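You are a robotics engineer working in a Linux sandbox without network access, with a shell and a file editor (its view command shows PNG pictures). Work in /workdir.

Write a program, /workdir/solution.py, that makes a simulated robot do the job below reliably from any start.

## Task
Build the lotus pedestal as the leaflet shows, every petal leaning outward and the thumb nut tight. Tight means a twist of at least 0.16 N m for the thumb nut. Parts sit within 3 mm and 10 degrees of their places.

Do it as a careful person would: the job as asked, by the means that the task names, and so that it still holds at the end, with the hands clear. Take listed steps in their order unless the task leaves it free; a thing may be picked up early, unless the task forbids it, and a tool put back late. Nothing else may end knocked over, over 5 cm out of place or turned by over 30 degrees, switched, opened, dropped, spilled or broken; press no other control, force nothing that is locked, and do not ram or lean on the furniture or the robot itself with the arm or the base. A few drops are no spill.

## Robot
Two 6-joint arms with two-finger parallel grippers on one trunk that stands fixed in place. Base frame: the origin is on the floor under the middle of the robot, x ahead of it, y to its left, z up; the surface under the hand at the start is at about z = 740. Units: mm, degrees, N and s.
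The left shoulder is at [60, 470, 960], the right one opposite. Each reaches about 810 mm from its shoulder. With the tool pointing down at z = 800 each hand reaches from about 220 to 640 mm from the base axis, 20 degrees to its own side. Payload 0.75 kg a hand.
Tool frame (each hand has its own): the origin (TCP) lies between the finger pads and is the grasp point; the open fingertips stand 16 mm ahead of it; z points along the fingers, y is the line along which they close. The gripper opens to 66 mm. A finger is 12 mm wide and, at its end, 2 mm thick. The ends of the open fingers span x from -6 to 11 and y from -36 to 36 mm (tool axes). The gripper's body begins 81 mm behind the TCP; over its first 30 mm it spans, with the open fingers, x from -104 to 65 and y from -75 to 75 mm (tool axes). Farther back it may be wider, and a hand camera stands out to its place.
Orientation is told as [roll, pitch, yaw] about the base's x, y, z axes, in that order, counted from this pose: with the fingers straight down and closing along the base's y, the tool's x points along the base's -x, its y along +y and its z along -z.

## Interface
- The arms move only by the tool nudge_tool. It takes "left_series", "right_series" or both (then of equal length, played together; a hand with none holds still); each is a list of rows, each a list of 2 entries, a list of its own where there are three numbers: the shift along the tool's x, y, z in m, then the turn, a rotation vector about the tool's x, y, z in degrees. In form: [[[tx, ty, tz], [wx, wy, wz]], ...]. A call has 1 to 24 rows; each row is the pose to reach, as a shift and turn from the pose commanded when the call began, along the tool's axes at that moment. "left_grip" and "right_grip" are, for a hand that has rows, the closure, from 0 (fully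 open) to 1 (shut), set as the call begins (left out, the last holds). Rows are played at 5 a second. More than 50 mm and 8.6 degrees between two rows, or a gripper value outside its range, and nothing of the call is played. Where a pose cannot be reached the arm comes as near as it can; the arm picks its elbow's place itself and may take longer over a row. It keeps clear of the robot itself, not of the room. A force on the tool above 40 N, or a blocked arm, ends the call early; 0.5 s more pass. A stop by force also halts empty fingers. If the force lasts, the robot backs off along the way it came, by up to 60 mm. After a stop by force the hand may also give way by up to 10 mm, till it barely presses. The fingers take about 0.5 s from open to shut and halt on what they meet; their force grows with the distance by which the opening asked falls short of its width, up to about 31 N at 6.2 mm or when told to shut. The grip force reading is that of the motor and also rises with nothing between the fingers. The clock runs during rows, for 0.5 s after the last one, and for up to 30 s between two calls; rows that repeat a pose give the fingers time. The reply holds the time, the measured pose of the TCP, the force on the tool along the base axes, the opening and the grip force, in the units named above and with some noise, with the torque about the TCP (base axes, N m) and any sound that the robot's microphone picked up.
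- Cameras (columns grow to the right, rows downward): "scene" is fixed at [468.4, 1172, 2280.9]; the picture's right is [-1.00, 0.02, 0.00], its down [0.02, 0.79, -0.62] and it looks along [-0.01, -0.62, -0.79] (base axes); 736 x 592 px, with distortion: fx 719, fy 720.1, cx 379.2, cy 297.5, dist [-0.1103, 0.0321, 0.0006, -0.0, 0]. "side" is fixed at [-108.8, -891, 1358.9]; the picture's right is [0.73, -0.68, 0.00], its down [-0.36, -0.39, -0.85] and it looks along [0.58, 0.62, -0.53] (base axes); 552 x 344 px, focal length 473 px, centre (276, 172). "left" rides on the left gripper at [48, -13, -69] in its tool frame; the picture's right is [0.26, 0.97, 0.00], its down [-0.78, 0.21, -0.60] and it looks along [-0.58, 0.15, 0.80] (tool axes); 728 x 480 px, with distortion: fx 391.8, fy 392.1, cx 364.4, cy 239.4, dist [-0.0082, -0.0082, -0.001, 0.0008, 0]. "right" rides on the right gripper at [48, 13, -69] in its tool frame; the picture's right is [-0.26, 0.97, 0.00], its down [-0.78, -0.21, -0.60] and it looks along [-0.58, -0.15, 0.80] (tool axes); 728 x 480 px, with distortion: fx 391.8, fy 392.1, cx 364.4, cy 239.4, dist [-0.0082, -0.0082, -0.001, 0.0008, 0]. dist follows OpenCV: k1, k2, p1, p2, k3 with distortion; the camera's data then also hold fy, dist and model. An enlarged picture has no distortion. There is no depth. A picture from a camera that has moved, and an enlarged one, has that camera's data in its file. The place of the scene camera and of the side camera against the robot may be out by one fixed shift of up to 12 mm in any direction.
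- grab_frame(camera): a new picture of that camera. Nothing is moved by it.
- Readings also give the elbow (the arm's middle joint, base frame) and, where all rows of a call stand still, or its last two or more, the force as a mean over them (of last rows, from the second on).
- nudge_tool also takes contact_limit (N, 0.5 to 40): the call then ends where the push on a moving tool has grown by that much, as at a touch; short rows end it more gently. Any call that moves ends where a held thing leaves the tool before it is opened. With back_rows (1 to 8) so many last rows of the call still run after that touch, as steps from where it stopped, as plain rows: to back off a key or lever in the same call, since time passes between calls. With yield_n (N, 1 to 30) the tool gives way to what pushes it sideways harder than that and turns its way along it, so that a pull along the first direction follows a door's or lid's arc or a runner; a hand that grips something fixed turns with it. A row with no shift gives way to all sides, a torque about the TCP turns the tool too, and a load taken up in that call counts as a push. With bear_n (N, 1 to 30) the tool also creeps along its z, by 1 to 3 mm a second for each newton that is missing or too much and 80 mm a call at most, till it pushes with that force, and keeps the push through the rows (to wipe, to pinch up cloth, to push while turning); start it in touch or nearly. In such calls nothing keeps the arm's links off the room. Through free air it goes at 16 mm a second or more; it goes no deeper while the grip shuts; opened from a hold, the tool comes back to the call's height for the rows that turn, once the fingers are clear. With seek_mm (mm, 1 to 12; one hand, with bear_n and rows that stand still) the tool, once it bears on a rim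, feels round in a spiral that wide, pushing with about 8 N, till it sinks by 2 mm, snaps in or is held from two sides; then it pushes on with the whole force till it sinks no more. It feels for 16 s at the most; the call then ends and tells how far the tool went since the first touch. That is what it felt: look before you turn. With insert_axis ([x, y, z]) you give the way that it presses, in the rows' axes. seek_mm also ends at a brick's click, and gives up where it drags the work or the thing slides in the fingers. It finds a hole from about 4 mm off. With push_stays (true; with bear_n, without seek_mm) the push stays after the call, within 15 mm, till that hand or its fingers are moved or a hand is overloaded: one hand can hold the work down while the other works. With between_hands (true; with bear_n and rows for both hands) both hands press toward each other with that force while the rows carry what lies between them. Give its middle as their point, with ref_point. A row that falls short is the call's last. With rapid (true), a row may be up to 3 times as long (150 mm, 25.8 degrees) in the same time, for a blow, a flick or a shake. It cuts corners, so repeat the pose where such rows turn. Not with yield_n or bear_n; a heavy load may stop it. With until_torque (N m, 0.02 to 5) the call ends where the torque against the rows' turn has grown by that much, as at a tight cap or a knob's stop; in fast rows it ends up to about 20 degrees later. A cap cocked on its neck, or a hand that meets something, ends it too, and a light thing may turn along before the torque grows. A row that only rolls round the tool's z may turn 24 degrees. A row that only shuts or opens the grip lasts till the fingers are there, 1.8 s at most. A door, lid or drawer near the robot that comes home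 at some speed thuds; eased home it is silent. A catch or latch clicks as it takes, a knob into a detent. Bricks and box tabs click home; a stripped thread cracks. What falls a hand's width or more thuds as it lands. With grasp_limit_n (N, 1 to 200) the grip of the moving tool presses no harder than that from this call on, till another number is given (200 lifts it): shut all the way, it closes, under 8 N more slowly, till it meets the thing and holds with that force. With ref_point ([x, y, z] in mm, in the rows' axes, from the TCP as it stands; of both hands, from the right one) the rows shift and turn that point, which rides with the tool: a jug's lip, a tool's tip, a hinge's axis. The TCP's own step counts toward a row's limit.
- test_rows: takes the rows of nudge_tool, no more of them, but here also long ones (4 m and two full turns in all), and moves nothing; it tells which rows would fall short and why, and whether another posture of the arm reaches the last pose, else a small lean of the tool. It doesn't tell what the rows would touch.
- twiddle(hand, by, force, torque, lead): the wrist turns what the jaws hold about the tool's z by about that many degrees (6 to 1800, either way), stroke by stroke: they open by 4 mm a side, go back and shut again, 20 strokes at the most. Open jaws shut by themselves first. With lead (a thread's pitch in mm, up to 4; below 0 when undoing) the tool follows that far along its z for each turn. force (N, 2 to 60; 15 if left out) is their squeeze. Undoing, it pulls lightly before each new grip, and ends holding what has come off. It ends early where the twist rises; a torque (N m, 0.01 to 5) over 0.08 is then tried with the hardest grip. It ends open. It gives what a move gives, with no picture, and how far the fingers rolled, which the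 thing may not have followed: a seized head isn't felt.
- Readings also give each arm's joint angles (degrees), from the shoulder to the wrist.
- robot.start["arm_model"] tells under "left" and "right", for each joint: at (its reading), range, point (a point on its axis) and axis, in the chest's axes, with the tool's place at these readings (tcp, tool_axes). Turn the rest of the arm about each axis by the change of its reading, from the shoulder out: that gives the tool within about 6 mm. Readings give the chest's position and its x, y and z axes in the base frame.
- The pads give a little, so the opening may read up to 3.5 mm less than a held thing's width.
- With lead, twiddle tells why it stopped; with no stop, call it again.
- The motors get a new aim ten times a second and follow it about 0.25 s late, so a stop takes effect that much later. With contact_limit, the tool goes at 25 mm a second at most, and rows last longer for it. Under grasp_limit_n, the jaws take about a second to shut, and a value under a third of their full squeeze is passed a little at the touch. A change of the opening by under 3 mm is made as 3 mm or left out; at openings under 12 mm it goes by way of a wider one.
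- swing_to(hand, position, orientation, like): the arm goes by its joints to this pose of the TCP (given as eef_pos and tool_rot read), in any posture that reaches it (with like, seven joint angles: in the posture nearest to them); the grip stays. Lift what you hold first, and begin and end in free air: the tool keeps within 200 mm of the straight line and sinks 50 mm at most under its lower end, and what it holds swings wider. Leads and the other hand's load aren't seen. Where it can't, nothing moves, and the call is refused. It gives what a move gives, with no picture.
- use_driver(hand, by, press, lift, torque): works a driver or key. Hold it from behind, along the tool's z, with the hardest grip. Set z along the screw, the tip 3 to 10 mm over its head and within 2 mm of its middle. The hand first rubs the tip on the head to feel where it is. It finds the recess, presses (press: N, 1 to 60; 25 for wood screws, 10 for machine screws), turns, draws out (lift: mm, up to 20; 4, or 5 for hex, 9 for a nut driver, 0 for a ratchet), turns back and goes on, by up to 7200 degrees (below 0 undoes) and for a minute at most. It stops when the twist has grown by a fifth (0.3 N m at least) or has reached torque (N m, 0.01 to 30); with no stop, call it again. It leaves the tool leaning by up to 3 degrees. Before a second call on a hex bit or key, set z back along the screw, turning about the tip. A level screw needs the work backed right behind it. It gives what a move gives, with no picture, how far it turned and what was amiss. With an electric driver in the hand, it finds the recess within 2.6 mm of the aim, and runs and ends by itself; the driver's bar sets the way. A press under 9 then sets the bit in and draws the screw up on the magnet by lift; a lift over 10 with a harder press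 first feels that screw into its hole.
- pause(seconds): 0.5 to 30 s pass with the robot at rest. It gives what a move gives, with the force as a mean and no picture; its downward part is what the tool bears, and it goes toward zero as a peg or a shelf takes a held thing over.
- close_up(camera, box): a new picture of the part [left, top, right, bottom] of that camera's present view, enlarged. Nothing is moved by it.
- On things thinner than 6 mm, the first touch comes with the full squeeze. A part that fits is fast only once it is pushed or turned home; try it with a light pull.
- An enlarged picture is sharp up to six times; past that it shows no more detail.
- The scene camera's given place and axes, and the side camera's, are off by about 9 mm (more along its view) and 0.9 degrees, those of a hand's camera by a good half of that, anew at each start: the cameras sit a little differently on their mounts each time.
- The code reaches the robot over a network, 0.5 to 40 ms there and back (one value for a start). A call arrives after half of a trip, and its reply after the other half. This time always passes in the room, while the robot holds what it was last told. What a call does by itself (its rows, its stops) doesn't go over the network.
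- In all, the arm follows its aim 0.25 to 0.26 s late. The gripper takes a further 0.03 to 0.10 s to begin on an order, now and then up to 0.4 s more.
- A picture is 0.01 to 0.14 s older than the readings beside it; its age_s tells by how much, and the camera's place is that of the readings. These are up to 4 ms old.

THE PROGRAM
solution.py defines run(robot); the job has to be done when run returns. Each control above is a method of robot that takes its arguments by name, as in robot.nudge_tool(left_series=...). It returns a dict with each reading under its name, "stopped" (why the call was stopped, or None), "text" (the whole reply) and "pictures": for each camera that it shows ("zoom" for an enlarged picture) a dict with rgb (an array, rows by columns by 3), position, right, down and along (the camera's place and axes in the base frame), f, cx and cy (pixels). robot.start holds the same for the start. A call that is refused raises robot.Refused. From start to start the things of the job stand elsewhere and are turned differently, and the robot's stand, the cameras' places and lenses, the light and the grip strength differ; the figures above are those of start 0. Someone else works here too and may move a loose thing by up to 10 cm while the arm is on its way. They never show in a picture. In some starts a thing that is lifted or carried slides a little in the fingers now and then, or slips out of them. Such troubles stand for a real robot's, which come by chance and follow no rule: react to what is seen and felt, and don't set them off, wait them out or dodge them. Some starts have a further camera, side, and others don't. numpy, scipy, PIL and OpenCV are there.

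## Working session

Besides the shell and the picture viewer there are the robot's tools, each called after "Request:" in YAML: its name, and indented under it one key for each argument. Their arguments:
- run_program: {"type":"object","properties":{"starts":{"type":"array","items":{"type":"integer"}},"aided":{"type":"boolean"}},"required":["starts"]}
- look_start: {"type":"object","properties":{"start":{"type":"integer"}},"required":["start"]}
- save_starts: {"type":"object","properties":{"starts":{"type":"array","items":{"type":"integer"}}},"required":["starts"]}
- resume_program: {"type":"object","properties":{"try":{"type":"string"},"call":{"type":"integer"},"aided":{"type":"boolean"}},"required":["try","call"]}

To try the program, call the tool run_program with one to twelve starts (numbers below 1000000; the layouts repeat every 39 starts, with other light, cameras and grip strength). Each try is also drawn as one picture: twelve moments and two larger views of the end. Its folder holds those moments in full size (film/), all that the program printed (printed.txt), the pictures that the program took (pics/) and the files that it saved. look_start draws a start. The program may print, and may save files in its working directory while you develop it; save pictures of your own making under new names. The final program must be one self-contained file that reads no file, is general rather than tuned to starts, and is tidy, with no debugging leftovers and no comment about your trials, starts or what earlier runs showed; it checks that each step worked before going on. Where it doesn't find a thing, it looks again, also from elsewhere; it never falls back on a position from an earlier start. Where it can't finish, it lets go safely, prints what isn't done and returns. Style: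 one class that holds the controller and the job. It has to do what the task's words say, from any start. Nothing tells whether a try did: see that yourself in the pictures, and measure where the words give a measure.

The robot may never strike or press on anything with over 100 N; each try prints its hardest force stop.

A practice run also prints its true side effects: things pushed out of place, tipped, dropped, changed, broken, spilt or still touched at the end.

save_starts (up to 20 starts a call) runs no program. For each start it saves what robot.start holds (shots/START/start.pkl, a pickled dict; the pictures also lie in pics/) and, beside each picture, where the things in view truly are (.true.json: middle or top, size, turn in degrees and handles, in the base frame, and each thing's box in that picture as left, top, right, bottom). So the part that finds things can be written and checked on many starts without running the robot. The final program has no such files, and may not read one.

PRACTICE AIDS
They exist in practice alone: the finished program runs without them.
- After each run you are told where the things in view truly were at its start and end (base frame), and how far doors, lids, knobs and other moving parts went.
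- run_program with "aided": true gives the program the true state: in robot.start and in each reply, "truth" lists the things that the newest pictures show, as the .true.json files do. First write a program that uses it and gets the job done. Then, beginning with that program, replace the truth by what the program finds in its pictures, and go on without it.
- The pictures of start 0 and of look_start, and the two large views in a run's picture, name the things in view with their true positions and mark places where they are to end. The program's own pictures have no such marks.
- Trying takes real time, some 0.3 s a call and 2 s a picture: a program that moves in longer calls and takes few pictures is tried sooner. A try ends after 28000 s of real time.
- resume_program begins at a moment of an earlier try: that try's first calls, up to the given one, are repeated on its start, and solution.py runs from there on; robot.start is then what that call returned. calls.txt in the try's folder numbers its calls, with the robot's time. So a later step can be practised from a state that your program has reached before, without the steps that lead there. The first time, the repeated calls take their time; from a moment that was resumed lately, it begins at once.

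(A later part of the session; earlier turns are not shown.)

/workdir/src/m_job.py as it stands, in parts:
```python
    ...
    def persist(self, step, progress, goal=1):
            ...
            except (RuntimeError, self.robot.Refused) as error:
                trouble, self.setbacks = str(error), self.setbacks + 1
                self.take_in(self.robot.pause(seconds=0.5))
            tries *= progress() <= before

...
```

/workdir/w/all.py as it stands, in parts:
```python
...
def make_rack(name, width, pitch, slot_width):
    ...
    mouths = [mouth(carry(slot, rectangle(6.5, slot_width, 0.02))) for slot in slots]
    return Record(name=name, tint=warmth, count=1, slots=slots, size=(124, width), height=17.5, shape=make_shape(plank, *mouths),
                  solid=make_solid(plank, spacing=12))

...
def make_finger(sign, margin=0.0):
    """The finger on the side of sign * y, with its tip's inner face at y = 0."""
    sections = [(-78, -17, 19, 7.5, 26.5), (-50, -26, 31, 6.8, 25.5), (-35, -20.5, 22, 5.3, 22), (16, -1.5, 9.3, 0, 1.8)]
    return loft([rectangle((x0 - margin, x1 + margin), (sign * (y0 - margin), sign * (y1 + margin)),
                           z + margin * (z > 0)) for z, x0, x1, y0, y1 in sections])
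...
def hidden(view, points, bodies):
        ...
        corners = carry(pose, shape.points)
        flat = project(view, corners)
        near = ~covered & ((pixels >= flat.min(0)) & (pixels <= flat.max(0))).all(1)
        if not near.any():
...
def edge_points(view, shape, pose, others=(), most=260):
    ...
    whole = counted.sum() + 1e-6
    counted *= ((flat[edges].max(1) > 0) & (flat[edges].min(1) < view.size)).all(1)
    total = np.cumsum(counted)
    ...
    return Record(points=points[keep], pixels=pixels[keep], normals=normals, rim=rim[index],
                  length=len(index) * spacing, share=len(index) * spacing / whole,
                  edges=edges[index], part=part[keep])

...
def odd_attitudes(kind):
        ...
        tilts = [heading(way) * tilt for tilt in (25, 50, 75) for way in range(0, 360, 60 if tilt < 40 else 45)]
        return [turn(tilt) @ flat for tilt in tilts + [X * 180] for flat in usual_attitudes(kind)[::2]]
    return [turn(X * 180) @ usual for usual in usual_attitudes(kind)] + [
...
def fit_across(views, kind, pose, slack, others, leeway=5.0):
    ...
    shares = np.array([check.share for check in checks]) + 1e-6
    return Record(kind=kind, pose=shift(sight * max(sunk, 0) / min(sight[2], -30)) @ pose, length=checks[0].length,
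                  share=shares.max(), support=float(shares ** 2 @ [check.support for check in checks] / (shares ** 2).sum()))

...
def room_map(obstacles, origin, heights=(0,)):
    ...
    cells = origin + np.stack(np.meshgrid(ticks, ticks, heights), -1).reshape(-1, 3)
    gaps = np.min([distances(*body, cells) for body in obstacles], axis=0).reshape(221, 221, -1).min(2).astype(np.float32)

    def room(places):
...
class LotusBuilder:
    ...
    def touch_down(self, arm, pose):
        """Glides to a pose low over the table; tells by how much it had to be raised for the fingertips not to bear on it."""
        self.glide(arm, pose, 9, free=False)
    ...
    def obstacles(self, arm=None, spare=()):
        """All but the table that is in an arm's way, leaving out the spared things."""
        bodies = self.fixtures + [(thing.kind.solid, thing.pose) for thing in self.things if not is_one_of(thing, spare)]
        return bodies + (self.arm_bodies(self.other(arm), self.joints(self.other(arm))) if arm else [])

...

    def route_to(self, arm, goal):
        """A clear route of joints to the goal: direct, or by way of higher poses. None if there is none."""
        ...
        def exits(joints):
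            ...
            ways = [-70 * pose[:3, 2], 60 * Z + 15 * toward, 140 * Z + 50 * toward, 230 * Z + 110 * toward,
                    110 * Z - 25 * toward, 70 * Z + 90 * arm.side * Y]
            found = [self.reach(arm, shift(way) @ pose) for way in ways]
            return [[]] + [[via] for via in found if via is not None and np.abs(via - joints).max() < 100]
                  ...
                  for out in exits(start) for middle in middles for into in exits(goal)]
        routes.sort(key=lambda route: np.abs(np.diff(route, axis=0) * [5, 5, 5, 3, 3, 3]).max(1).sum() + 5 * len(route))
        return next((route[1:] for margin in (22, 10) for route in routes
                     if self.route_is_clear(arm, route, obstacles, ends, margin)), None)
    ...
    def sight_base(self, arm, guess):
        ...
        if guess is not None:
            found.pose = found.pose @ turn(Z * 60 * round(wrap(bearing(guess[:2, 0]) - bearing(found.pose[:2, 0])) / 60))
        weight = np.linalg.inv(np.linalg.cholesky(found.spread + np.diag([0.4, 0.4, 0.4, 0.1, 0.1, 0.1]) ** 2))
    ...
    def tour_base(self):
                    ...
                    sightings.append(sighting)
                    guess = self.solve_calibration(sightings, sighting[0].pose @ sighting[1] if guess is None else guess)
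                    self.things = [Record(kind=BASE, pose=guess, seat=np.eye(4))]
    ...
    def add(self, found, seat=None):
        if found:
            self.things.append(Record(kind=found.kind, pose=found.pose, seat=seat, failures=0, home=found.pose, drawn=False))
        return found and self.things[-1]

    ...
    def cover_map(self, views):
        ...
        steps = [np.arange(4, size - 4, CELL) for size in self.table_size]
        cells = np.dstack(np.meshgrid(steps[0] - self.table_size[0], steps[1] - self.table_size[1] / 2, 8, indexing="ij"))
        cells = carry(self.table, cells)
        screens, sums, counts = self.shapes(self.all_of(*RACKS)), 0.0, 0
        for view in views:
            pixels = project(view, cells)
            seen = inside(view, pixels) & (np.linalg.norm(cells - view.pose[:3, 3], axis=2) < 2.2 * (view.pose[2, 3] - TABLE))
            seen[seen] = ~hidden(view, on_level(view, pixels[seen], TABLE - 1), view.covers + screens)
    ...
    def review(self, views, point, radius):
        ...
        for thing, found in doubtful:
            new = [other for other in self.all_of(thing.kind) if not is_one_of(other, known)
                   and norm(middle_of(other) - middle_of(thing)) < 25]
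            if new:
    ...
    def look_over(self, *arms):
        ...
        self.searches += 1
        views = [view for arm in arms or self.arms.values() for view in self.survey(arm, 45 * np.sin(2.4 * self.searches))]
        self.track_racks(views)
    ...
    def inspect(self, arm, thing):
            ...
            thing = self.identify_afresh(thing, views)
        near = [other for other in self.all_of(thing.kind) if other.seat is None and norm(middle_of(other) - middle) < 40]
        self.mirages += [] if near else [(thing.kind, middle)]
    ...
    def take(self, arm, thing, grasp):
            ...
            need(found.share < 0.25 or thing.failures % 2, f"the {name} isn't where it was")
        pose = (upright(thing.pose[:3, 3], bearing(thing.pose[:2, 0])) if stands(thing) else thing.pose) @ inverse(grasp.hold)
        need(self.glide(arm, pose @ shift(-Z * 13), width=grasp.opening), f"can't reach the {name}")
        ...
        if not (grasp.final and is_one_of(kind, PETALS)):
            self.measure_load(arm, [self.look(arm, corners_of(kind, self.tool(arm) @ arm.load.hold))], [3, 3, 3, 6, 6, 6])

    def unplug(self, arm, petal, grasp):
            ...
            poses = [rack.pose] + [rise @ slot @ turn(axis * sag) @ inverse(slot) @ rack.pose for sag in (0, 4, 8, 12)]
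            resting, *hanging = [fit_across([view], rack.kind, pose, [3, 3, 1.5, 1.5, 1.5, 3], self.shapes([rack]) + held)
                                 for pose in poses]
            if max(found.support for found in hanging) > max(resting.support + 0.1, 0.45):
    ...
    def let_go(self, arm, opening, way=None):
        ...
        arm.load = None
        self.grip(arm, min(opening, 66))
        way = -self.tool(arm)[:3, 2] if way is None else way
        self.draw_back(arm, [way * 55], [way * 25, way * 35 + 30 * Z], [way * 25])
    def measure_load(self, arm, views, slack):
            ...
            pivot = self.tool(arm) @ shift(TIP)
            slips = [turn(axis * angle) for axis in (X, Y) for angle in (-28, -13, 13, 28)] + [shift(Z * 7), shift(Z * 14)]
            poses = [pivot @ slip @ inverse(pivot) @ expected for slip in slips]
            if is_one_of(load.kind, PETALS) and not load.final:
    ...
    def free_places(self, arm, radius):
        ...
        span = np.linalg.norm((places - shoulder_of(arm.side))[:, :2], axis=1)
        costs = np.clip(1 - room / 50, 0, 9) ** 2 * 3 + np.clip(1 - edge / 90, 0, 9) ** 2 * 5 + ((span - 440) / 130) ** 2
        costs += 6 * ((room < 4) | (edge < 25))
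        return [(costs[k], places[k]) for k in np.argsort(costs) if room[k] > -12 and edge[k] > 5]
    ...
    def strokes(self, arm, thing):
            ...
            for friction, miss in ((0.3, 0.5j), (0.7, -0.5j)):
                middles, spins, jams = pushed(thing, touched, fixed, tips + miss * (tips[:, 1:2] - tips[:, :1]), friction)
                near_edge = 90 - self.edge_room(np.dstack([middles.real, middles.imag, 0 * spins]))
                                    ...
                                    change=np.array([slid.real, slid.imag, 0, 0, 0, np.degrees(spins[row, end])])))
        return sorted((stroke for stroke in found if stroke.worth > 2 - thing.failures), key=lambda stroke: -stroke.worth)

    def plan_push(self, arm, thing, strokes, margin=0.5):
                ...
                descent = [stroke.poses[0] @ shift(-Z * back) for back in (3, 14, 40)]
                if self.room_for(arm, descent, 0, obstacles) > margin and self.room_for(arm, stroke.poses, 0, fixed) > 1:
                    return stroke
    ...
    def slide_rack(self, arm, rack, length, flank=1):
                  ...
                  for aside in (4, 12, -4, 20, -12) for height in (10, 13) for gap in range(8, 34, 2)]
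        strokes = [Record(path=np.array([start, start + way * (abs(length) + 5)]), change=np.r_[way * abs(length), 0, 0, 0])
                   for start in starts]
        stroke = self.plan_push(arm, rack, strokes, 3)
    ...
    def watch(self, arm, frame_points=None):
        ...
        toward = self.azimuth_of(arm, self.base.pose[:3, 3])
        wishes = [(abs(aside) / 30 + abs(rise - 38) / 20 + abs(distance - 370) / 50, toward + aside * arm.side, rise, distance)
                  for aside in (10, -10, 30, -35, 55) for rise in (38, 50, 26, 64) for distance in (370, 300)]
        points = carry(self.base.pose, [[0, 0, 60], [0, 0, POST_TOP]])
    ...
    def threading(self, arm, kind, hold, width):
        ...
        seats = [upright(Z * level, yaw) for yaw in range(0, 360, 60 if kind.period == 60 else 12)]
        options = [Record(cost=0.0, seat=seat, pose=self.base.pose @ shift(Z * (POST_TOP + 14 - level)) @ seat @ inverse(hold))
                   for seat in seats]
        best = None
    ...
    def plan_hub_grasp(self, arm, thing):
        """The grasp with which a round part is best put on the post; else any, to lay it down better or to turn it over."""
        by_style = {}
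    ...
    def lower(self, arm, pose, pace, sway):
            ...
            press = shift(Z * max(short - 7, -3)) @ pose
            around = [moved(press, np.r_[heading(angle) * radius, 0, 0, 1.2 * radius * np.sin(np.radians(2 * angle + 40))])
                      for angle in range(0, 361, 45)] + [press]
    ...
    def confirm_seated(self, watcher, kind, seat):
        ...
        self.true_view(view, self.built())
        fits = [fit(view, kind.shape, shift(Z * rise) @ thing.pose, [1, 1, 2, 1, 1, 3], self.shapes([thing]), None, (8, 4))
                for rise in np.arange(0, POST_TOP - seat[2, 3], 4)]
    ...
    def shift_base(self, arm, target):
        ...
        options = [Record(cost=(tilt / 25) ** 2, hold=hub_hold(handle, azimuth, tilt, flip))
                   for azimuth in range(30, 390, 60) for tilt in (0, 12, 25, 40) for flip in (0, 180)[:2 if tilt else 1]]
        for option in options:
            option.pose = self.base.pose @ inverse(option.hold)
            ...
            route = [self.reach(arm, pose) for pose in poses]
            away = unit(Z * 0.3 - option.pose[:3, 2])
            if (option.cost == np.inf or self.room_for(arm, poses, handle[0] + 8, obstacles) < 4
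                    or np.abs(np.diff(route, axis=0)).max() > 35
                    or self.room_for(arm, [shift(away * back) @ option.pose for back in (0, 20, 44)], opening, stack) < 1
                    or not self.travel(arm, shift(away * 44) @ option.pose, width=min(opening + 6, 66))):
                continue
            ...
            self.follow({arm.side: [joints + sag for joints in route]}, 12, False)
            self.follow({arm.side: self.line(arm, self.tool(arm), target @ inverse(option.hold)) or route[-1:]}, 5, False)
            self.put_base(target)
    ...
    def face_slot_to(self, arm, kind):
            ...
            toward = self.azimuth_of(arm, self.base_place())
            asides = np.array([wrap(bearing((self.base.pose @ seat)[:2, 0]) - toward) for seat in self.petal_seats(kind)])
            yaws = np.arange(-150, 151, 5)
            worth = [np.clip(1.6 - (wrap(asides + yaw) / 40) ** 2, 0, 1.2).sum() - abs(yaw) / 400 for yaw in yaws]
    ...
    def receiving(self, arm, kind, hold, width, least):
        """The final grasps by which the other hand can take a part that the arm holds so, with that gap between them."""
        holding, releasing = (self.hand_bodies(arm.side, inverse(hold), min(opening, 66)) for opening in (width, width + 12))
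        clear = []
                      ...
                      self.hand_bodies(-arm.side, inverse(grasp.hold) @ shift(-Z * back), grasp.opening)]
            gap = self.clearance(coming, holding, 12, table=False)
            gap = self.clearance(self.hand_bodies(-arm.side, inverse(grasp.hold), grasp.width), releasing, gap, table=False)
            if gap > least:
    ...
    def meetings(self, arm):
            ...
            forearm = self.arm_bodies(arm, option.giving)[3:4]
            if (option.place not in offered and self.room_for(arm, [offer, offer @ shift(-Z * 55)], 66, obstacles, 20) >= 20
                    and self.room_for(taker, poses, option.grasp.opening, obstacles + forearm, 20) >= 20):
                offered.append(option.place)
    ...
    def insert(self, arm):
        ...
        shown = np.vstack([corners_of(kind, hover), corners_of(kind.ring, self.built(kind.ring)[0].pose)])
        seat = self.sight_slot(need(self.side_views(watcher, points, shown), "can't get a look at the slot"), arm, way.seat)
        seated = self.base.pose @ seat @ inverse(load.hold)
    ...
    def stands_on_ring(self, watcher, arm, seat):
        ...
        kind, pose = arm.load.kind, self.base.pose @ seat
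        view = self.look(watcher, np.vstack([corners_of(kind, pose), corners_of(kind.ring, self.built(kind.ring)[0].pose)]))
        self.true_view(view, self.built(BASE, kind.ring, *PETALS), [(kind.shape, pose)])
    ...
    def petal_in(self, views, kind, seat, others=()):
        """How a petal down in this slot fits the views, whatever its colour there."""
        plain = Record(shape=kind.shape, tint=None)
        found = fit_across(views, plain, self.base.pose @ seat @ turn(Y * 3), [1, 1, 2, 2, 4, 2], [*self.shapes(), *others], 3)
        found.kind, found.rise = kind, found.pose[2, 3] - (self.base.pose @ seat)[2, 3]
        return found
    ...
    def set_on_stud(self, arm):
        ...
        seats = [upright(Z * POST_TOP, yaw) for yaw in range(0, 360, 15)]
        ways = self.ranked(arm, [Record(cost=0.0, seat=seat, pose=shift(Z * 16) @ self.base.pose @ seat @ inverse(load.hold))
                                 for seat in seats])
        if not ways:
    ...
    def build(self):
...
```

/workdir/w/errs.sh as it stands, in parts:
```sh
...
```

```bash
cd /workdir && cat > /tmp/t.py <<'E'
exec(open('/workdir/w/sub.py').read())
c,v,z,f,g,h,i,j,k,l,m=['src/'+n+'.py' for n in 'c_parts d_vision d_zpush f_control g_calib h_find i_handle j_stack k_petal l_nut m_job'.split()]
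sub(c,'height=17.5, shape=make_shape(plank, *mouths),\n                  solid=','height=17.5,\n                  shape=make_shape(plank, *mouths), solid=')
sub(c,'(-35, -20.5, 22, 5.3, 22), (16,','(-35, -20.5, 22, 5.3, 22),\n                (16,')
sub(v,'''    return Record(kind=kind, pose=shift(sight * max(sunk, 0) / min(sight[2], -30)) @ pose, length=checks[0].length,
                  share=shares.max(), support=float(shares ** 2 @ [check.support for check in checks] / (shares ** 2).sum()))''',
'''    support = float(shares ** 2 @ [check.support for check in checks] / (shares ** 2).sum())
    return Record(kind=kind, pose=shift(sight * max(sunk, 0) / min(sight[2], -30)) @ pose, length=checks[0].length,
                  share=shares.max(), support=support)''')
sub(v,'''        flat = project(view, corners)
        near = ~covered & ((pixels >= flat.min(0)) & (pixels <= flat.max(0))).all(1)''','''        drawn = project(view, corners)
        near = ~covered & ((pixels >= drawn.min(0)) & (pixels <= drawn.max(0))).all(1)''')
sub(v,'''    flat = project(view, corners)
    run = flat[edges[:, 1]] - flat[edges[:, 0]]''','''    drawn = project(view, corners)
    run = drawn[edges[:, 1]] - drawn[edges[:, 0]]''')
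sub(v,'((flat[edges].max(1) > 0) & (flat[edges].min(1)','((drawn[edges].max(1) > 0) & (drawn[edges].min(1)')
sub(v,'/ whole,\n                  edges=edges[index], part=part[keep])','/ whole)')
sub(v,'turn(tilt) @ flat for tilt in tilts + [X * 180] for flat in','turn(tilt) @ usual for tilt in tilts + [X * 180] for usual in')
sub(z,'''    gaps = np.min([distances(*body, cells) for body in obstacles], axis=0).reshape(221, 221, -1).min(2).astype(np.float32)''',
'''    gaps = np.min([distances(*body, cells) for body in obstacles], axis=0)
    gaps = gaps.reshape(221, 221, -1).min(2).astype(np.float32)''')
sub(f,'Glides to a pose low over the table; tells by how much it had to be raised for the fingertips not to bear on it.','Glides to a pose low over the table; tells how far it had to rise for the fingertips not to bear on it.')
sub(f,'''        bodies = self.fixtures + [(thing.kind.solid, thing.pose) for thing in self.things if not is_one_of(thing, spare)]
        return bodies + (''','''        bodies = [(thing.kind.solid, thing.pose) for thing in self.things if not is_one_of(thing, spare)]
        return self.fixtures + bodies + (''')
sub(g,'''            found.pose = found.pose @ turn(Z * 60 * round(wrap(bearing(guess[:2, 0]) - bearing(found.pose[:2, 0])) / 60))''',
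'''            sixths = round(wrap(bearing(guess[:2, 0]) - bearing(found.pose[:2, 0])) / 60)
            found.pose = found.pose @ turn(Z * 60 * sixths)''')
sub(g,'''                    guess = self.solve_calibration(sightings, sighting[0].pose @ sighting[1] if guess is None else guess)''',
'''                    guess = sighting[0].pose @ sighting[1] if guess is None else guess
                    guess = self.solve_calibration(sightings, guess)''')
sub(h,'seat=seat, failures=0, home=found.pose, drawn=False))','seat=seat, failures=0,\n                                      home=found.pose, drawn=False))')
sub(h,'''        cells = np.dstack(np.meshgrid(steps[0] - self.table_size[0], steps[1] - self.table_size[1] / 2, 8, indexing="ij"))
        cells = carry(self.table, cells)''','''        cells = np.meshgrid(steps[0] - self.table_size[0], steps[1] - self.table_size[1] / 2, 8, indexing="ij")
        cells = carry(self.table, np.dstack(cells))''')
sub(h,'''            pixels = project(view, cells)
            seen = inside(view, pixels) & (np.linalg.norm(cells - view.pose[:3, 3], axis=2) < 2.2 * (view.pose[2, 3] - TABLE))''',
'''            pixels, eye = project(view, cells), view.pose[:3, 3]
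            seen = inside(view, pixels) & (np.linalg.norm(cells - eye, axis=2) < 2.2 * (eye[2] - TABLE))''')
sub(h,'''        views = [view for arm in arms or self.arms.values() for view in self.survey(arm, 45 * np.sin(2.4 * self.searches))]''',
'''        swerve = 45 * np.sin(2.4 * self.searches)
        views = [view for arm in arms or self.arms.values() for view in self.survey(arm, swerve)]''')
sub(i,'self.all_of(thing.kind) if other.seat is None and norm(middle_of(other) - middle) < 40]','self.all_of(thing.kind)\n                if other.seat is None and norm(middle_of(other) - middle) < 40]')
sub(i,'''        pose = (upright(thing.pose[:3, 3], bearing(thing.pose[:2, 0])) if stands(thing) else thing.pose) @ inverse(grasp.hold)''',
'''        part = upright(thing.pose[:3, 3], bearing(thing.pose[:2, 0])) if stands(thing) else thing.pose
        pose = part @ inverse(grasp.hold)''')
sub(i,'''            self.measure_load(arm, [self.look(arm, corners_of(kind, self.tool(arm) @ arm.load.hold))], [3, 3, 3, 6, 6, 6])''',
'''            view = self.look(arm, corners_of(kind, self.tool(arm) @ arm.load.hold))
            self.measure_load(arm, [view], [3, 3, 3, 6, 6, 6])''')
sub(i,'''            resting, *hanging = [fit_across([view], rack.kind, pose, [3, 3, 1.5, 1.5, 1.5, 3], self.shapes([rack]) + held)
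                                 for pose in poses]''','''            others, slack = self.shapes([rack]) + held, [3, 3, 1.5, 1.5, 1.5, 3]
            resting, *hanging = [fit_across([view], rack.kind, pose, slack, others) for pose in poses]''')
sub(i,'''for angle in (-28, -13, 13, 28)] + [shift(Z * 7), shift(Z * 14)]''','''for angle in (-28, -13, 13, 28)]
            slips += [shift(Z * 7), shift(Z * 14)]''')
sub(i,''' ** 2 * 5 + ((span - 440) / 130) ** 2
        costs += 6 *''',''' ** 2 * 5
        costs += ((span - 440) / 130) ** 2 + 6 *''')
sub(i,'''                middles, spins, jams = pushed(thing, touched, fixed, tips + miss * (tips[:, 1:2] - tips[:, :1]), friction)''',
'''                astray = tips + miss * (tips[:, 1:2] - tips[:, :1])
                middles, spins, jams = pushed(thing, touched, fixed, astray, friction)''')
sub(i,'''        return sorted((stroke for stroke in found if stroke.worth > 2 - thing.failures), key=lambda stroke: -stroke.worth)''',
'''        found = [stroke for stroke in found if stroke.worth > 2 - thing.failures]
        return sorted(found, key=lambda stroke: -stroke.worth)''')
sub(i,'''                if self.room_for(arm, descent, 0, obstacles) > margin and self.room_for(arm, stroke.poses, 0, fixed) > 1:''',
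'''                if (self.room_for(arm, descent, 0, obstacles) > margin
                        and self.room_for(arm, stroke.poses, 0, fixed) > 1):''')
sub(i,'(abs(length) + 5)]), change=','(abs(length) + 5)]),\n                          change=')
sub(j,'abs(distance - 370) / 50, toward','abs(distance - 370) / 50,\n                   toward')
sub(j,'''        options = [Record(cost=0.0, seat=seat, pose=self.base.pose @ shift(Z * (POST_TOP + 14 - level)) @ seat @ inverse(hold))
                   for seat in seats]''','''        raised = self.base.pose @ shift(Z * (POST_TOP + 14 - level))
        options = [Record(cost=0.0, seat=seat, pose=raised @ seat @ inverse(hold)) for seat in seats]''')
sub(j,'The grasp with which a round part is best put on the post; else any, to lay it down better or to turn it over.','The best grasp to put a round part on the post; else any, to lay it down better or to turn it over.')
sub(j,'''            around = [moved(press, np.r_[heading(angle) * radius, 0, 0, 1.2 * radius * np.sin(np.radians(2 * angle + 40))])''',
'''            around = [moved(press, radius * np.r_[heading(angle), 0, 0, 1.2 * np.sin(np.radians(2 * angle + 40))])''')
sub(j,'''        fits = [fit(view, kind.shape, shift(Z * rise) @ thing.pose, [1, 1, 2, 1, 1, 3], self.shapes([thing]), None, (8, 4))''',
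'''        others = self.shapes([thing])
        fits = [fit(view, kind.shape, shift(Z * rise) @ thing.pose, [1, 1, 2, 1, 1, 3], others, None, (8, 4))''')
sub(j,'for tilt in (0, 12, 25, 40) for flip in','for tilt in (0, 12, 25, 40)\n                   for flip in')
sub(j,'''            away = unit(Z * 0.3 - option.pose[:3, 2])
''','''            away = unit(Z * 0.3 - option.pose[:3, 2])
            approach = [shift(away * back) @ option.pose for back in (0, 20, 44)]
''')
sub(j,'''                    or np.abs(np.diff(route, axis=0)).max() > 35
                    or self.room_for(arm, [shift(away * back) @ option.pose for back in (0, 20, 44)], opening, stack) < 1
                    or not self.travel(arm, shift(away * 44) @ option.pose, width''','''                    or np.abs(np.diff(route, axis=0)).max() > 35 or self.room_for(arm, approach, opening, stack) < 1
                    or not self.travel(arm, approach[-1], width''')
sub(j,'''            self.follow({arm.side: self.line(arm, self.tool(arm), target @ inverse(option.hold)) or route[-1:]}, 5, False)''',
'''            descent = self.line(arm, self.tool(arm), target @ inverse(option.hold))
            self.follow({arm.side: descent or route[-1:]}, 5, False)''')
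sub(k,'- toward) for seat in self.petal_seats(kind)])','- toward)\n                               for seat in self.petal_seats(kind)])')
sub(k,'The final grasps by which the other hand can take a part that the arm holds so, with that gap between them.','The final grasps by which the other hand can take a part that the arm holds so, and keep that gap.')
sub(k,'min(opening, 66)) for opening in (width','min(opening, 66))\n                              for opening in (width')
sub(k,'''            gap = self.clearance(coming, holding, 12, table=False)
            gap = self.clearance(self.hand_bodies(-arm.side, inverse(grasp.hold), grasp.width), releasing, gap, table=False)''',
'''            shut = self.hand_bodies(-arm.side, inverse(grasp.hold), grasp.width)
            gap = self.clearance(coming, holding, 12, table=False)
            gap = self.clearance(shut, releasing, gap, table=False)''')
sub(k,'if (option.place not in offered and self','if (option.place not in offered\n                    and self')
sub(k,'''        seat = self.sight_slot(need(self.side_views(watcher, points, shown), "can't get a look at the slot"), arm, way.seat)''',
'''        views = need(self.side_views(watcher, points, shown), "can't get a look at the slot")
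        seat = self.sight_slot(views, arm, way.seat)''')
sub(k,'''        view = self.look(watcher, np.vstack([corners_of(kind, pose), corners_of(kind.ring, self.built(kind.ring)[0].pose)]))''',
'''        ring = self.built(kind.ring)[0]
        view = self.look(watcher, np.vstack([corners_of(kind, pose), corners_of(ring.kind, ring.pose)]))''')
sub(k,'''        plain = Record(shape=kind.shape, tint=None)
        found = fit_across(views, plain, self.base.pose @ seat @ turn(Y * 3), [1, 1, 2, 2, 4, 2], [*self.shapes(), *others], 3)
        found.kind, found.rise = kind, found.pose[2, 3] - (self.base.pose @ seat)[2, 3]''',
'''        plain, pose = Record(shape=kind.shape, tint=None), self.base.pose @ seat
        found = fit_across(views, plain, pose @ turn(Y * 3), [1, 1, 2, 2, 4, 2], [*self.shapes(), *others], 3)
        found.kind, found.rise = kind, found.pose[2, 3] - pose[2, 3]''')
sub(l,'''        ways = self.ranked(arm, [Record(cost=0.0, seat=seat, pose=shift(Z * 16) @ self.base.pose @ seat @ inverse(load.hold))
                                 for seat in seats])''','''        raised = shift(Z * 16) @ self.base.pose
        ways = self.ranked(arm, [Record(cost=0, seat=seat, pose=raised @ seat @ inverse(load.hold)) for seat in seats])''')
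sub(l,'''        rows += list(np.linspace(aim, np.r_[aim[:5], -arm.side * angle], 2 + int(abs(angle - self.wrist(arm, aim)) / step))[1:])''',
'''        count = 2 + int(abs(angle - self.wrist(arm, aim)) / step)
        rows += list(np.linspace(aim, np.r_[aim[:5], -arm.side * angle], count)[1:])''')
sub(l,'''        arm = min(self.arms.values(), key=lambda arm: norm(shoulder_of(arm.side) - self.base.pose[:3, 3]) + 25 * arm.side)
        watcher, toward = self.other(arm), self.azimuth_of(self.other(arm), self.base.pose[:3, 3])''',
'''        foot = self.base.pose[:3, 3]
        arm = min(self.arms.values(), key=lambda arm: norm(shoulder_of(arm.side) - foot) + 25 * arm.side)
        watcher, toward = self.other(arm), self.azimuth_of(self.other(arm), foot)''')
sub(l,'''                seated = seated or not self.roll(arm, place - Z * 4, STROKE - 20, step, until_torque=0.14) or arm.moment > 0.11''',
'''                seated = (seated or not self.roll(arm, place - Z * 4, STROKE - 20, step, until_torque=0.14)
                          or arm.moment > 0.11)''')
sub(m,'''        print("Not done: " + ", ".join(undone) if undone else f"The pedestal is built; the nut took {self.twist:.2f} N m.")''',
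'''        print(f"Not done: {', '.join(undone)}." if undone else f"Built; the thumb nut took {self.twist:.2f} N m.")''')
# loaded routes
sub(f,'''    def route_to(self, arm, goal):''','''    def peril(self, arm, route):
        """How long a route keeps a load over the leaflet or the table's edge, where it would be lost if it fell."""
        places = np.array([tool_of(arm.side, joints)[:3, 3] for joints in subdivided(route, 6)])
        perilous = self.edge_room(places) < 50
        for leaflet in self.all_of(LEAFLET):
            local = carry(inverse(leaflet.pose), places)
            perilous |= (local[:, 0] > -15) & (np.abs(local[:, 1]) < 240)
        return np.linalg.norm(np.diff(places, axis=0), axis=1) @ perilous[1:]

    def route_to(self, arm, goal):''')
sub(f,'''70 * Z + 90 * arm.side * Y]
''','''70 * Z + 90 * arm.side * Y] + [70 * Z - 190 * X] * bool(arm.load)
''')
sub(f,'''        routes.sort(key=lambda route: np.abs(np.diff(route, axis=0) * [5, 5, 5, 3, 3, 3]).max(1).sum() + 5 * len(route))''',
'''        routes.sort(key=lambda route: np.abs(np.diff(route, axis=0) * [5, 5, 5, 3, 3, 3]).max(1).sum() + 5 * len(route)
                    + (3 * self.peril(arm, route) if arm.load else 0))''')
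E
python3 /tmp/t.py && python3 w/lint.py; awk 'length>120 {print FILENAME":"FNR": "length}' src/*.py
cat > /tmp/r.py <<'E'
exec(open('/workdir/w/dev.py').read())
import re
# loaded carries of batch 035: compare the routes with and without the preference
old=LotusBuilder.peril
for d in ['035_start5','035_start6','035_start14','035_start32','035_start37']:
    D=pickle.load(open('/workdir/runs/'+d+'/views.pkl','rb')); txt=open('/workdir/runs/'+d+'/log.txt').read()
    for m in re.finditer(r'\[(\d+) \d+s\] > hand_over (left|right)',txt):
        n=int(m[1])
        try: b=offline(d,view=n,after=True)
        except Exception as e: continue
        arm=b.arms[1 if m[2]=='left' else -1]
        if not arm.load: continue
        arm.load.tries=1
        mt=next(b.meetings(arm),None)
        if not mt: continue
        goal=b.reach(arm,mt[0]); out=[]
        for per in (lambda *a:0,old):
            LotusBuilder.peril=per; t=time.time(); r=b.route_to(arm,goal); t=time.time()-t
            if r is None: out.append(None); continue
            R=np.vstack([b.joints(arm),r]); P=np.array([tool_of(arm.side,q)[:3,3] for q in subdivided(R,3)])
            out.append((len(r),round(old(b,arm,R)),round(np.linalg.norm(np.diff(P,axis=0),axis=1).sum()),round(t,2)))
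        print(d,n,b.tool(arm)[:3,3].round(0),out)
E
timeout 550 python3 /tmp/r.py
```

```text
undefined []
unused ['LotusBuilder']
self? set() unused methods {'build'}
long 0 lines 2768
035_start5 246 [432. 484. 807.] [(1, 0, 375, 0.03), (1, 0, 375, 0.19)]
035_start5 293 [525. 548. 806.] [(1, 0, 561, 0.04), (1, 0, 561, 0.21)]
035_start5 361 [555. 440. 808.] [(1, 0, 355, 0.04), (1, 0, 355, 0.21)]
035_start5 610 [481. 594. 808.] [(1, 0, 623, 0.05), (1, 0, 623, 0.22)]
035_start5 670 [777. 446. 838.] [(2, 174, 659, 0.09), (3, 0, 767, 0.21)]
035_start6 190 [536. 459. 807.] [(1, 0, 370, 0.03), (1, 0, 370, 0.22)]
035_start6 228 [535. 349. 806.] [(1, 0, 446, 0.04), (1, 0, 446, 0.21)]
035_start6 277 [673. 579. 809.] [(2, 168, 739, 0.04), (3, 0, 869, 0.14)]
035_start6 313 [643. 497. 808.] [(1, 0, 443, 0.04), (1, 0, 443, 0.21)]
035_start6 366 [609. 233. 815.] [(2, 39, 283, 0.05), (2, 0, 379, 0.22)]
035_start6 414 [565. 241. 807.] [(1, 39, 371, 0.03), (2, 0, 391, 0.18)]
035_start6 550 [500. 548. 806.] [(1, 0, 438, 0.04), (1, 0, 438, 0.2)]
035_start6 637 [ 443. -413.  807.] [(1, 0, 311, 0.05), (1, 0, 311, 0.16)]
035_start6 677 [ 541. -478.  806.] [(2, 74, 715, 4.67), (2, 0, 649, 4.85)]
035_start6 734 [ 636. -511.  809.] [(1, 46, 551, 0.03), (2, 0, 643, 0.21)]
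035_start6 776 [ 686. -480.  809.] [(1, 45, 535, 0.04), (2, 0, 625, 0.2)]
035_start6 819 [492. 491. 806.] [(1, 0, 572, 0.05), (1, 0, 572, 0.24)]
035_start6 918 [ 487. -333.  806.] [(1, 0, 351, 0.04), (1, 0, 351, 0.22)]
035_start6 966 [ 761. -313.  807.] [(2, 112, 538, 0.12), (3, 0, 633, 0.24)]
035_start14 184 [472. 430. 806.] [(1, 0, 530, 0.05), (1, 0, 530, 0.21)]
035_start14 235 [469. 283. 807.] [(1, 0, 203, 0.04), (1, 0, 203, 0.27)]
035_start14 272 [564. 390. 810.] [(1, 0, 489, 0.04), (1, 0, 489, 0.22)]
035_start14 328 [568. 261. 820.] [(1, 0, 369, 0.03), (1, 0, 369, 0.19)]
035_start14 424 [745. 454. 811.] [(2, 0, 517, 0.04), (2, 0, 517, 0.21)]
035_start14 503 [752. 409. 805.] [(2, 0, 600, 0.11), (2, 0, 600, 0.37)]
035_start14 592 [ 505. -529.  805.] [(1, 0, 497, 0.04), (1, 0, 497, 0.23)]
035_start14 633 [ 517. -437.  805.] [(1, 0, 414, 0.04), (1, 0, 414, 0.19)]
035_start14 755 [ 691. -535.  808.] [(2, 92, 757, 0.09), (3, 0, 817, 0.26)]
035_start14 800 [ 519. -218.  806.] [(2, 0, 424, 0.13), (2, 0, 424, 0.33)]
035_start14 990 [ 480. -619.  808.] [(1, 0, 604, 0.05), (1, 0, 604, 0.27)]
035_start32 239 [289. 304. 807.] [(1, 0, 259, 0.03), (1, 0, 259, 0.18)]
035_start32 287 [425. 358. 806.] [(1, 0, 333, 0.05), (1, 0, 333, 0.29)]
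035_start32 324 [373. 232. 807.] [(1, 0, 201, 0.03), (1, 0, 201, 0.2)]
035_start32 376 [555. 445. 807.] [(1, 0, 475, 0.05), (1, 0, 475, 0.32)]
035_start32 415 [446. 208. 818.] [(1, 0, 388, 0.04), (1, 0, 388, 0.2)]
035_start32 460 [534. 329. 820.] [(1, 0, 323, 0.03), (1, 0, 323, 0.19)]
035_start32 511 [408. 139. 808.] [(1, 0, 153, 0.04), (1, 0, 153, 0.21)]
035_start32 553 [ 341. -270.  806.] [(2, 0, 298, 0.06), (2, 0, 298, 0.27)]
035_start32 638 [ 251. -544.  806.] [(1, 0, 386, 0.04), (1, 0, 386, 0.17)]
035_start32 676 [ 375. -592.  806.] [(1, 0, 451, 0.05), (1, 0, 451, 0.19)]
035_start32 738 [ 504. -485.  825.] [(1, 49, 388, 0.04), (2, 0, 414, 0.18)]
035_start32 833 [ 593. -467.  806.] [(2, 63, 471, 0.08), (2, 0, 545, 0.21)]
035_start32 849 [ 606. -416.  806.] [(1, 30, 418, 1.73), (2, 0, 585, 2.0)]
035_start32 939 [ 501. -480.  825.] [(2, 95, 486, 0.08), (3, 0, 589, 0.21)]
035_start37 196 [328. 495. 806.] [(1, 0, 345, 0.04), (1, 0, 345, 0.18)]
035_start37 283 [473. 544. 805.] [(1, 0, 416, 0.04), (1, 0, 416, 0.23)]
035_start37 318 [609. 575. 806.] [(1, 0, 528, 0.05), (1, 0, 528, 0.23)]
035_start37 382 [399. 205. 806.] [None, None]
035_start37 517 [657. 397. 802.] [(2, 0, 525, 0.09), (2, 0, 525, 0.27)]
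035_start37 603 [ 364. -409.  808.] [(1, 0, 265, 0.04), (1, 0, 265, 0.18)]
035_start37 638 [ 455. -459.  806.] [(1, 0, 516, 0.05), (1, 0, 516, 0.23)]
035_start37 692 [ 495. -463.  806.] [(1, 0, 332, 0.03), (1, 0, 332, 0.22)]
035_start37 746 [ 609. -390.  808.] [(1, 0, 407, 0.03), (1, 0, 407, 0.18)]
035_start37 795 [464. 583. 807.] [(1, 0, 478, 0.05), (1, 0, 478, 0.2)]
035_start37 924 [ 411. -271.  806.] [(1, 0, 163, 0.03), (1, 0, 163, 0.18)]
035_start37 975 [ 654. -338.  803.] [(1, 0, 368, 0.04), (1, 0, 368, 0.23)]
```

```bash
cd /workdir && python3 - <<'E'
exec(open('/workdir/w/sub.py').read())
sub('src/m_job.py','''                trouble, self.setbacks = str(error), self.setbacks + 1
''','''                trouble, self.setbacks = str(error), self.setbacks + 1
                print(f"Setback at {self.clock:.0f} s: {trouble}.")
''')
E
cat > w/final.sh <<'E'
#!/bin/bash
cd /workdir; { cat src/[a-z]_*.py; printf '\n\ndef run(robot):\n    LotusBuilder(robot).build()\n'; } > solution.py; python3 -m py_compile solution.py
E
bash w/final.sh; python3 w/lint.py; grep -n -E "open\(|/workdir|truth|pickle|^class " solution.py; tail -22 solution.py; grep -n -B3 -A3 "# ---" solution.py | grep -c "" ; mkdir -p old/c11 && cp -r src solution.py old/c11/; head -5 runs/035_start5/calls.txt | cut -c1-300
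```

```text
undefined []
unused ['LotusBuilder']
self? set() unused methods {'build'}
long 0 lines 2769
1016:class LotusBuilder:
            if rack.drawn:
                self.attempt(self.put_back, rack)
        for arm in [*self.arms.values()] * 2:
            self.attempt(self.park, arm)

    def build(self):
        """Does the whole job, and tells what is left undone."""
        try:
            self.look_around()
            for kind in STEPS[:-1]:
                self.fit_all(kind)
            self.persist(self.finish_nut, lambda: self.twist, TIGHT)
        except (RuntimeError, self.robot.Refused) as error:
            print(f"Gave up: {error}.")
        self.tidy_up()
        undone = [f"{kind.count - len(self.built(kind))} x {kind.name} not fitted" for kind in STEPS
                  if len(self.built(kind)) < kind.count] + ["thumb nut not tight"] * (self.twist < TIGHT)
        print(f"Not done: {', '.join(undone)}." if undone else f"Built; the thumb nut took {self.twist:.2f} N m.")


def run(robot):
    LotusBuilder(robot).build()
159
1 1.4 s nudge_tool
2 2.1 s swing_to
3 3.7 s nudge_tool
4 4.4 s swing_to
5 6.8 s nudge_tool
```

```bash
cd /workdir && python3 - <<'E'
L=open('solution.py').read().split('\n')
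for i,l in enumerate(L):
    if l.lstrip().startswith('# ---'):
        n=0
        while L[i-1-n]=='': n+=1
        want=1 if l.startswith(' ') else 2
        if n!=want: print(i,n,l)
    if l.startswith(('def ','class ')):
        n=0
        while L[i-1-n]=='': n+=1
        if n!=2 and not L[i-1-n].startswith(('#','@')): print('def',i,n,l)
    if l!=l.rstrip(): print('trail',i)
E
grep -n "lru_cache" solution.py; sed -n 1,8p solution.py
```

```text
527 0 # ---------------------------------------------------------------- pictures
1013 1 # ---------------------------------------------------------------- the robot at work
1496 0     # ------------------------------------------------------------ finding things
1999 0     # ------------------------------------------------------------ the base and its post
2643 0     # ------------------------------------------------------------ the job
2:from functools import lru_cache
1935:        @lru_cache(maxsize=None)
"""Builds the lotus pedestal with two arms and their hand cameras."""
from functools import lru_cache
from itertools import islice, product
from types import SimpleNamespace as Record

import cv2
import numpy as np
```

```bash
cd /workdir && python3 - <<'E'
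import glob
fs=sorted(glob.glob('src/[a-z]_*.py'))
T=[open(f).read().strip('\n') for f in fs]
for k,(f,t) in enumerate(zip(fs,T)):
    tail='\n' if k==len(fs)-1 else '\n\n' if T[k+1].startswith(' ') else '\n\n\n'
    open(f,'w').write(t+tail)
E
bash w/final.sh; python3 w/lint.py; cp -r src solution.py old/c11/; md5sum solution.py
```

```text
undefined []
unused ['LotusBuilder']
self? set() unused methods {'build'}
long 0 lines 2775
a2fd2068b91f619982e972b9176bbde1  solution.py
```

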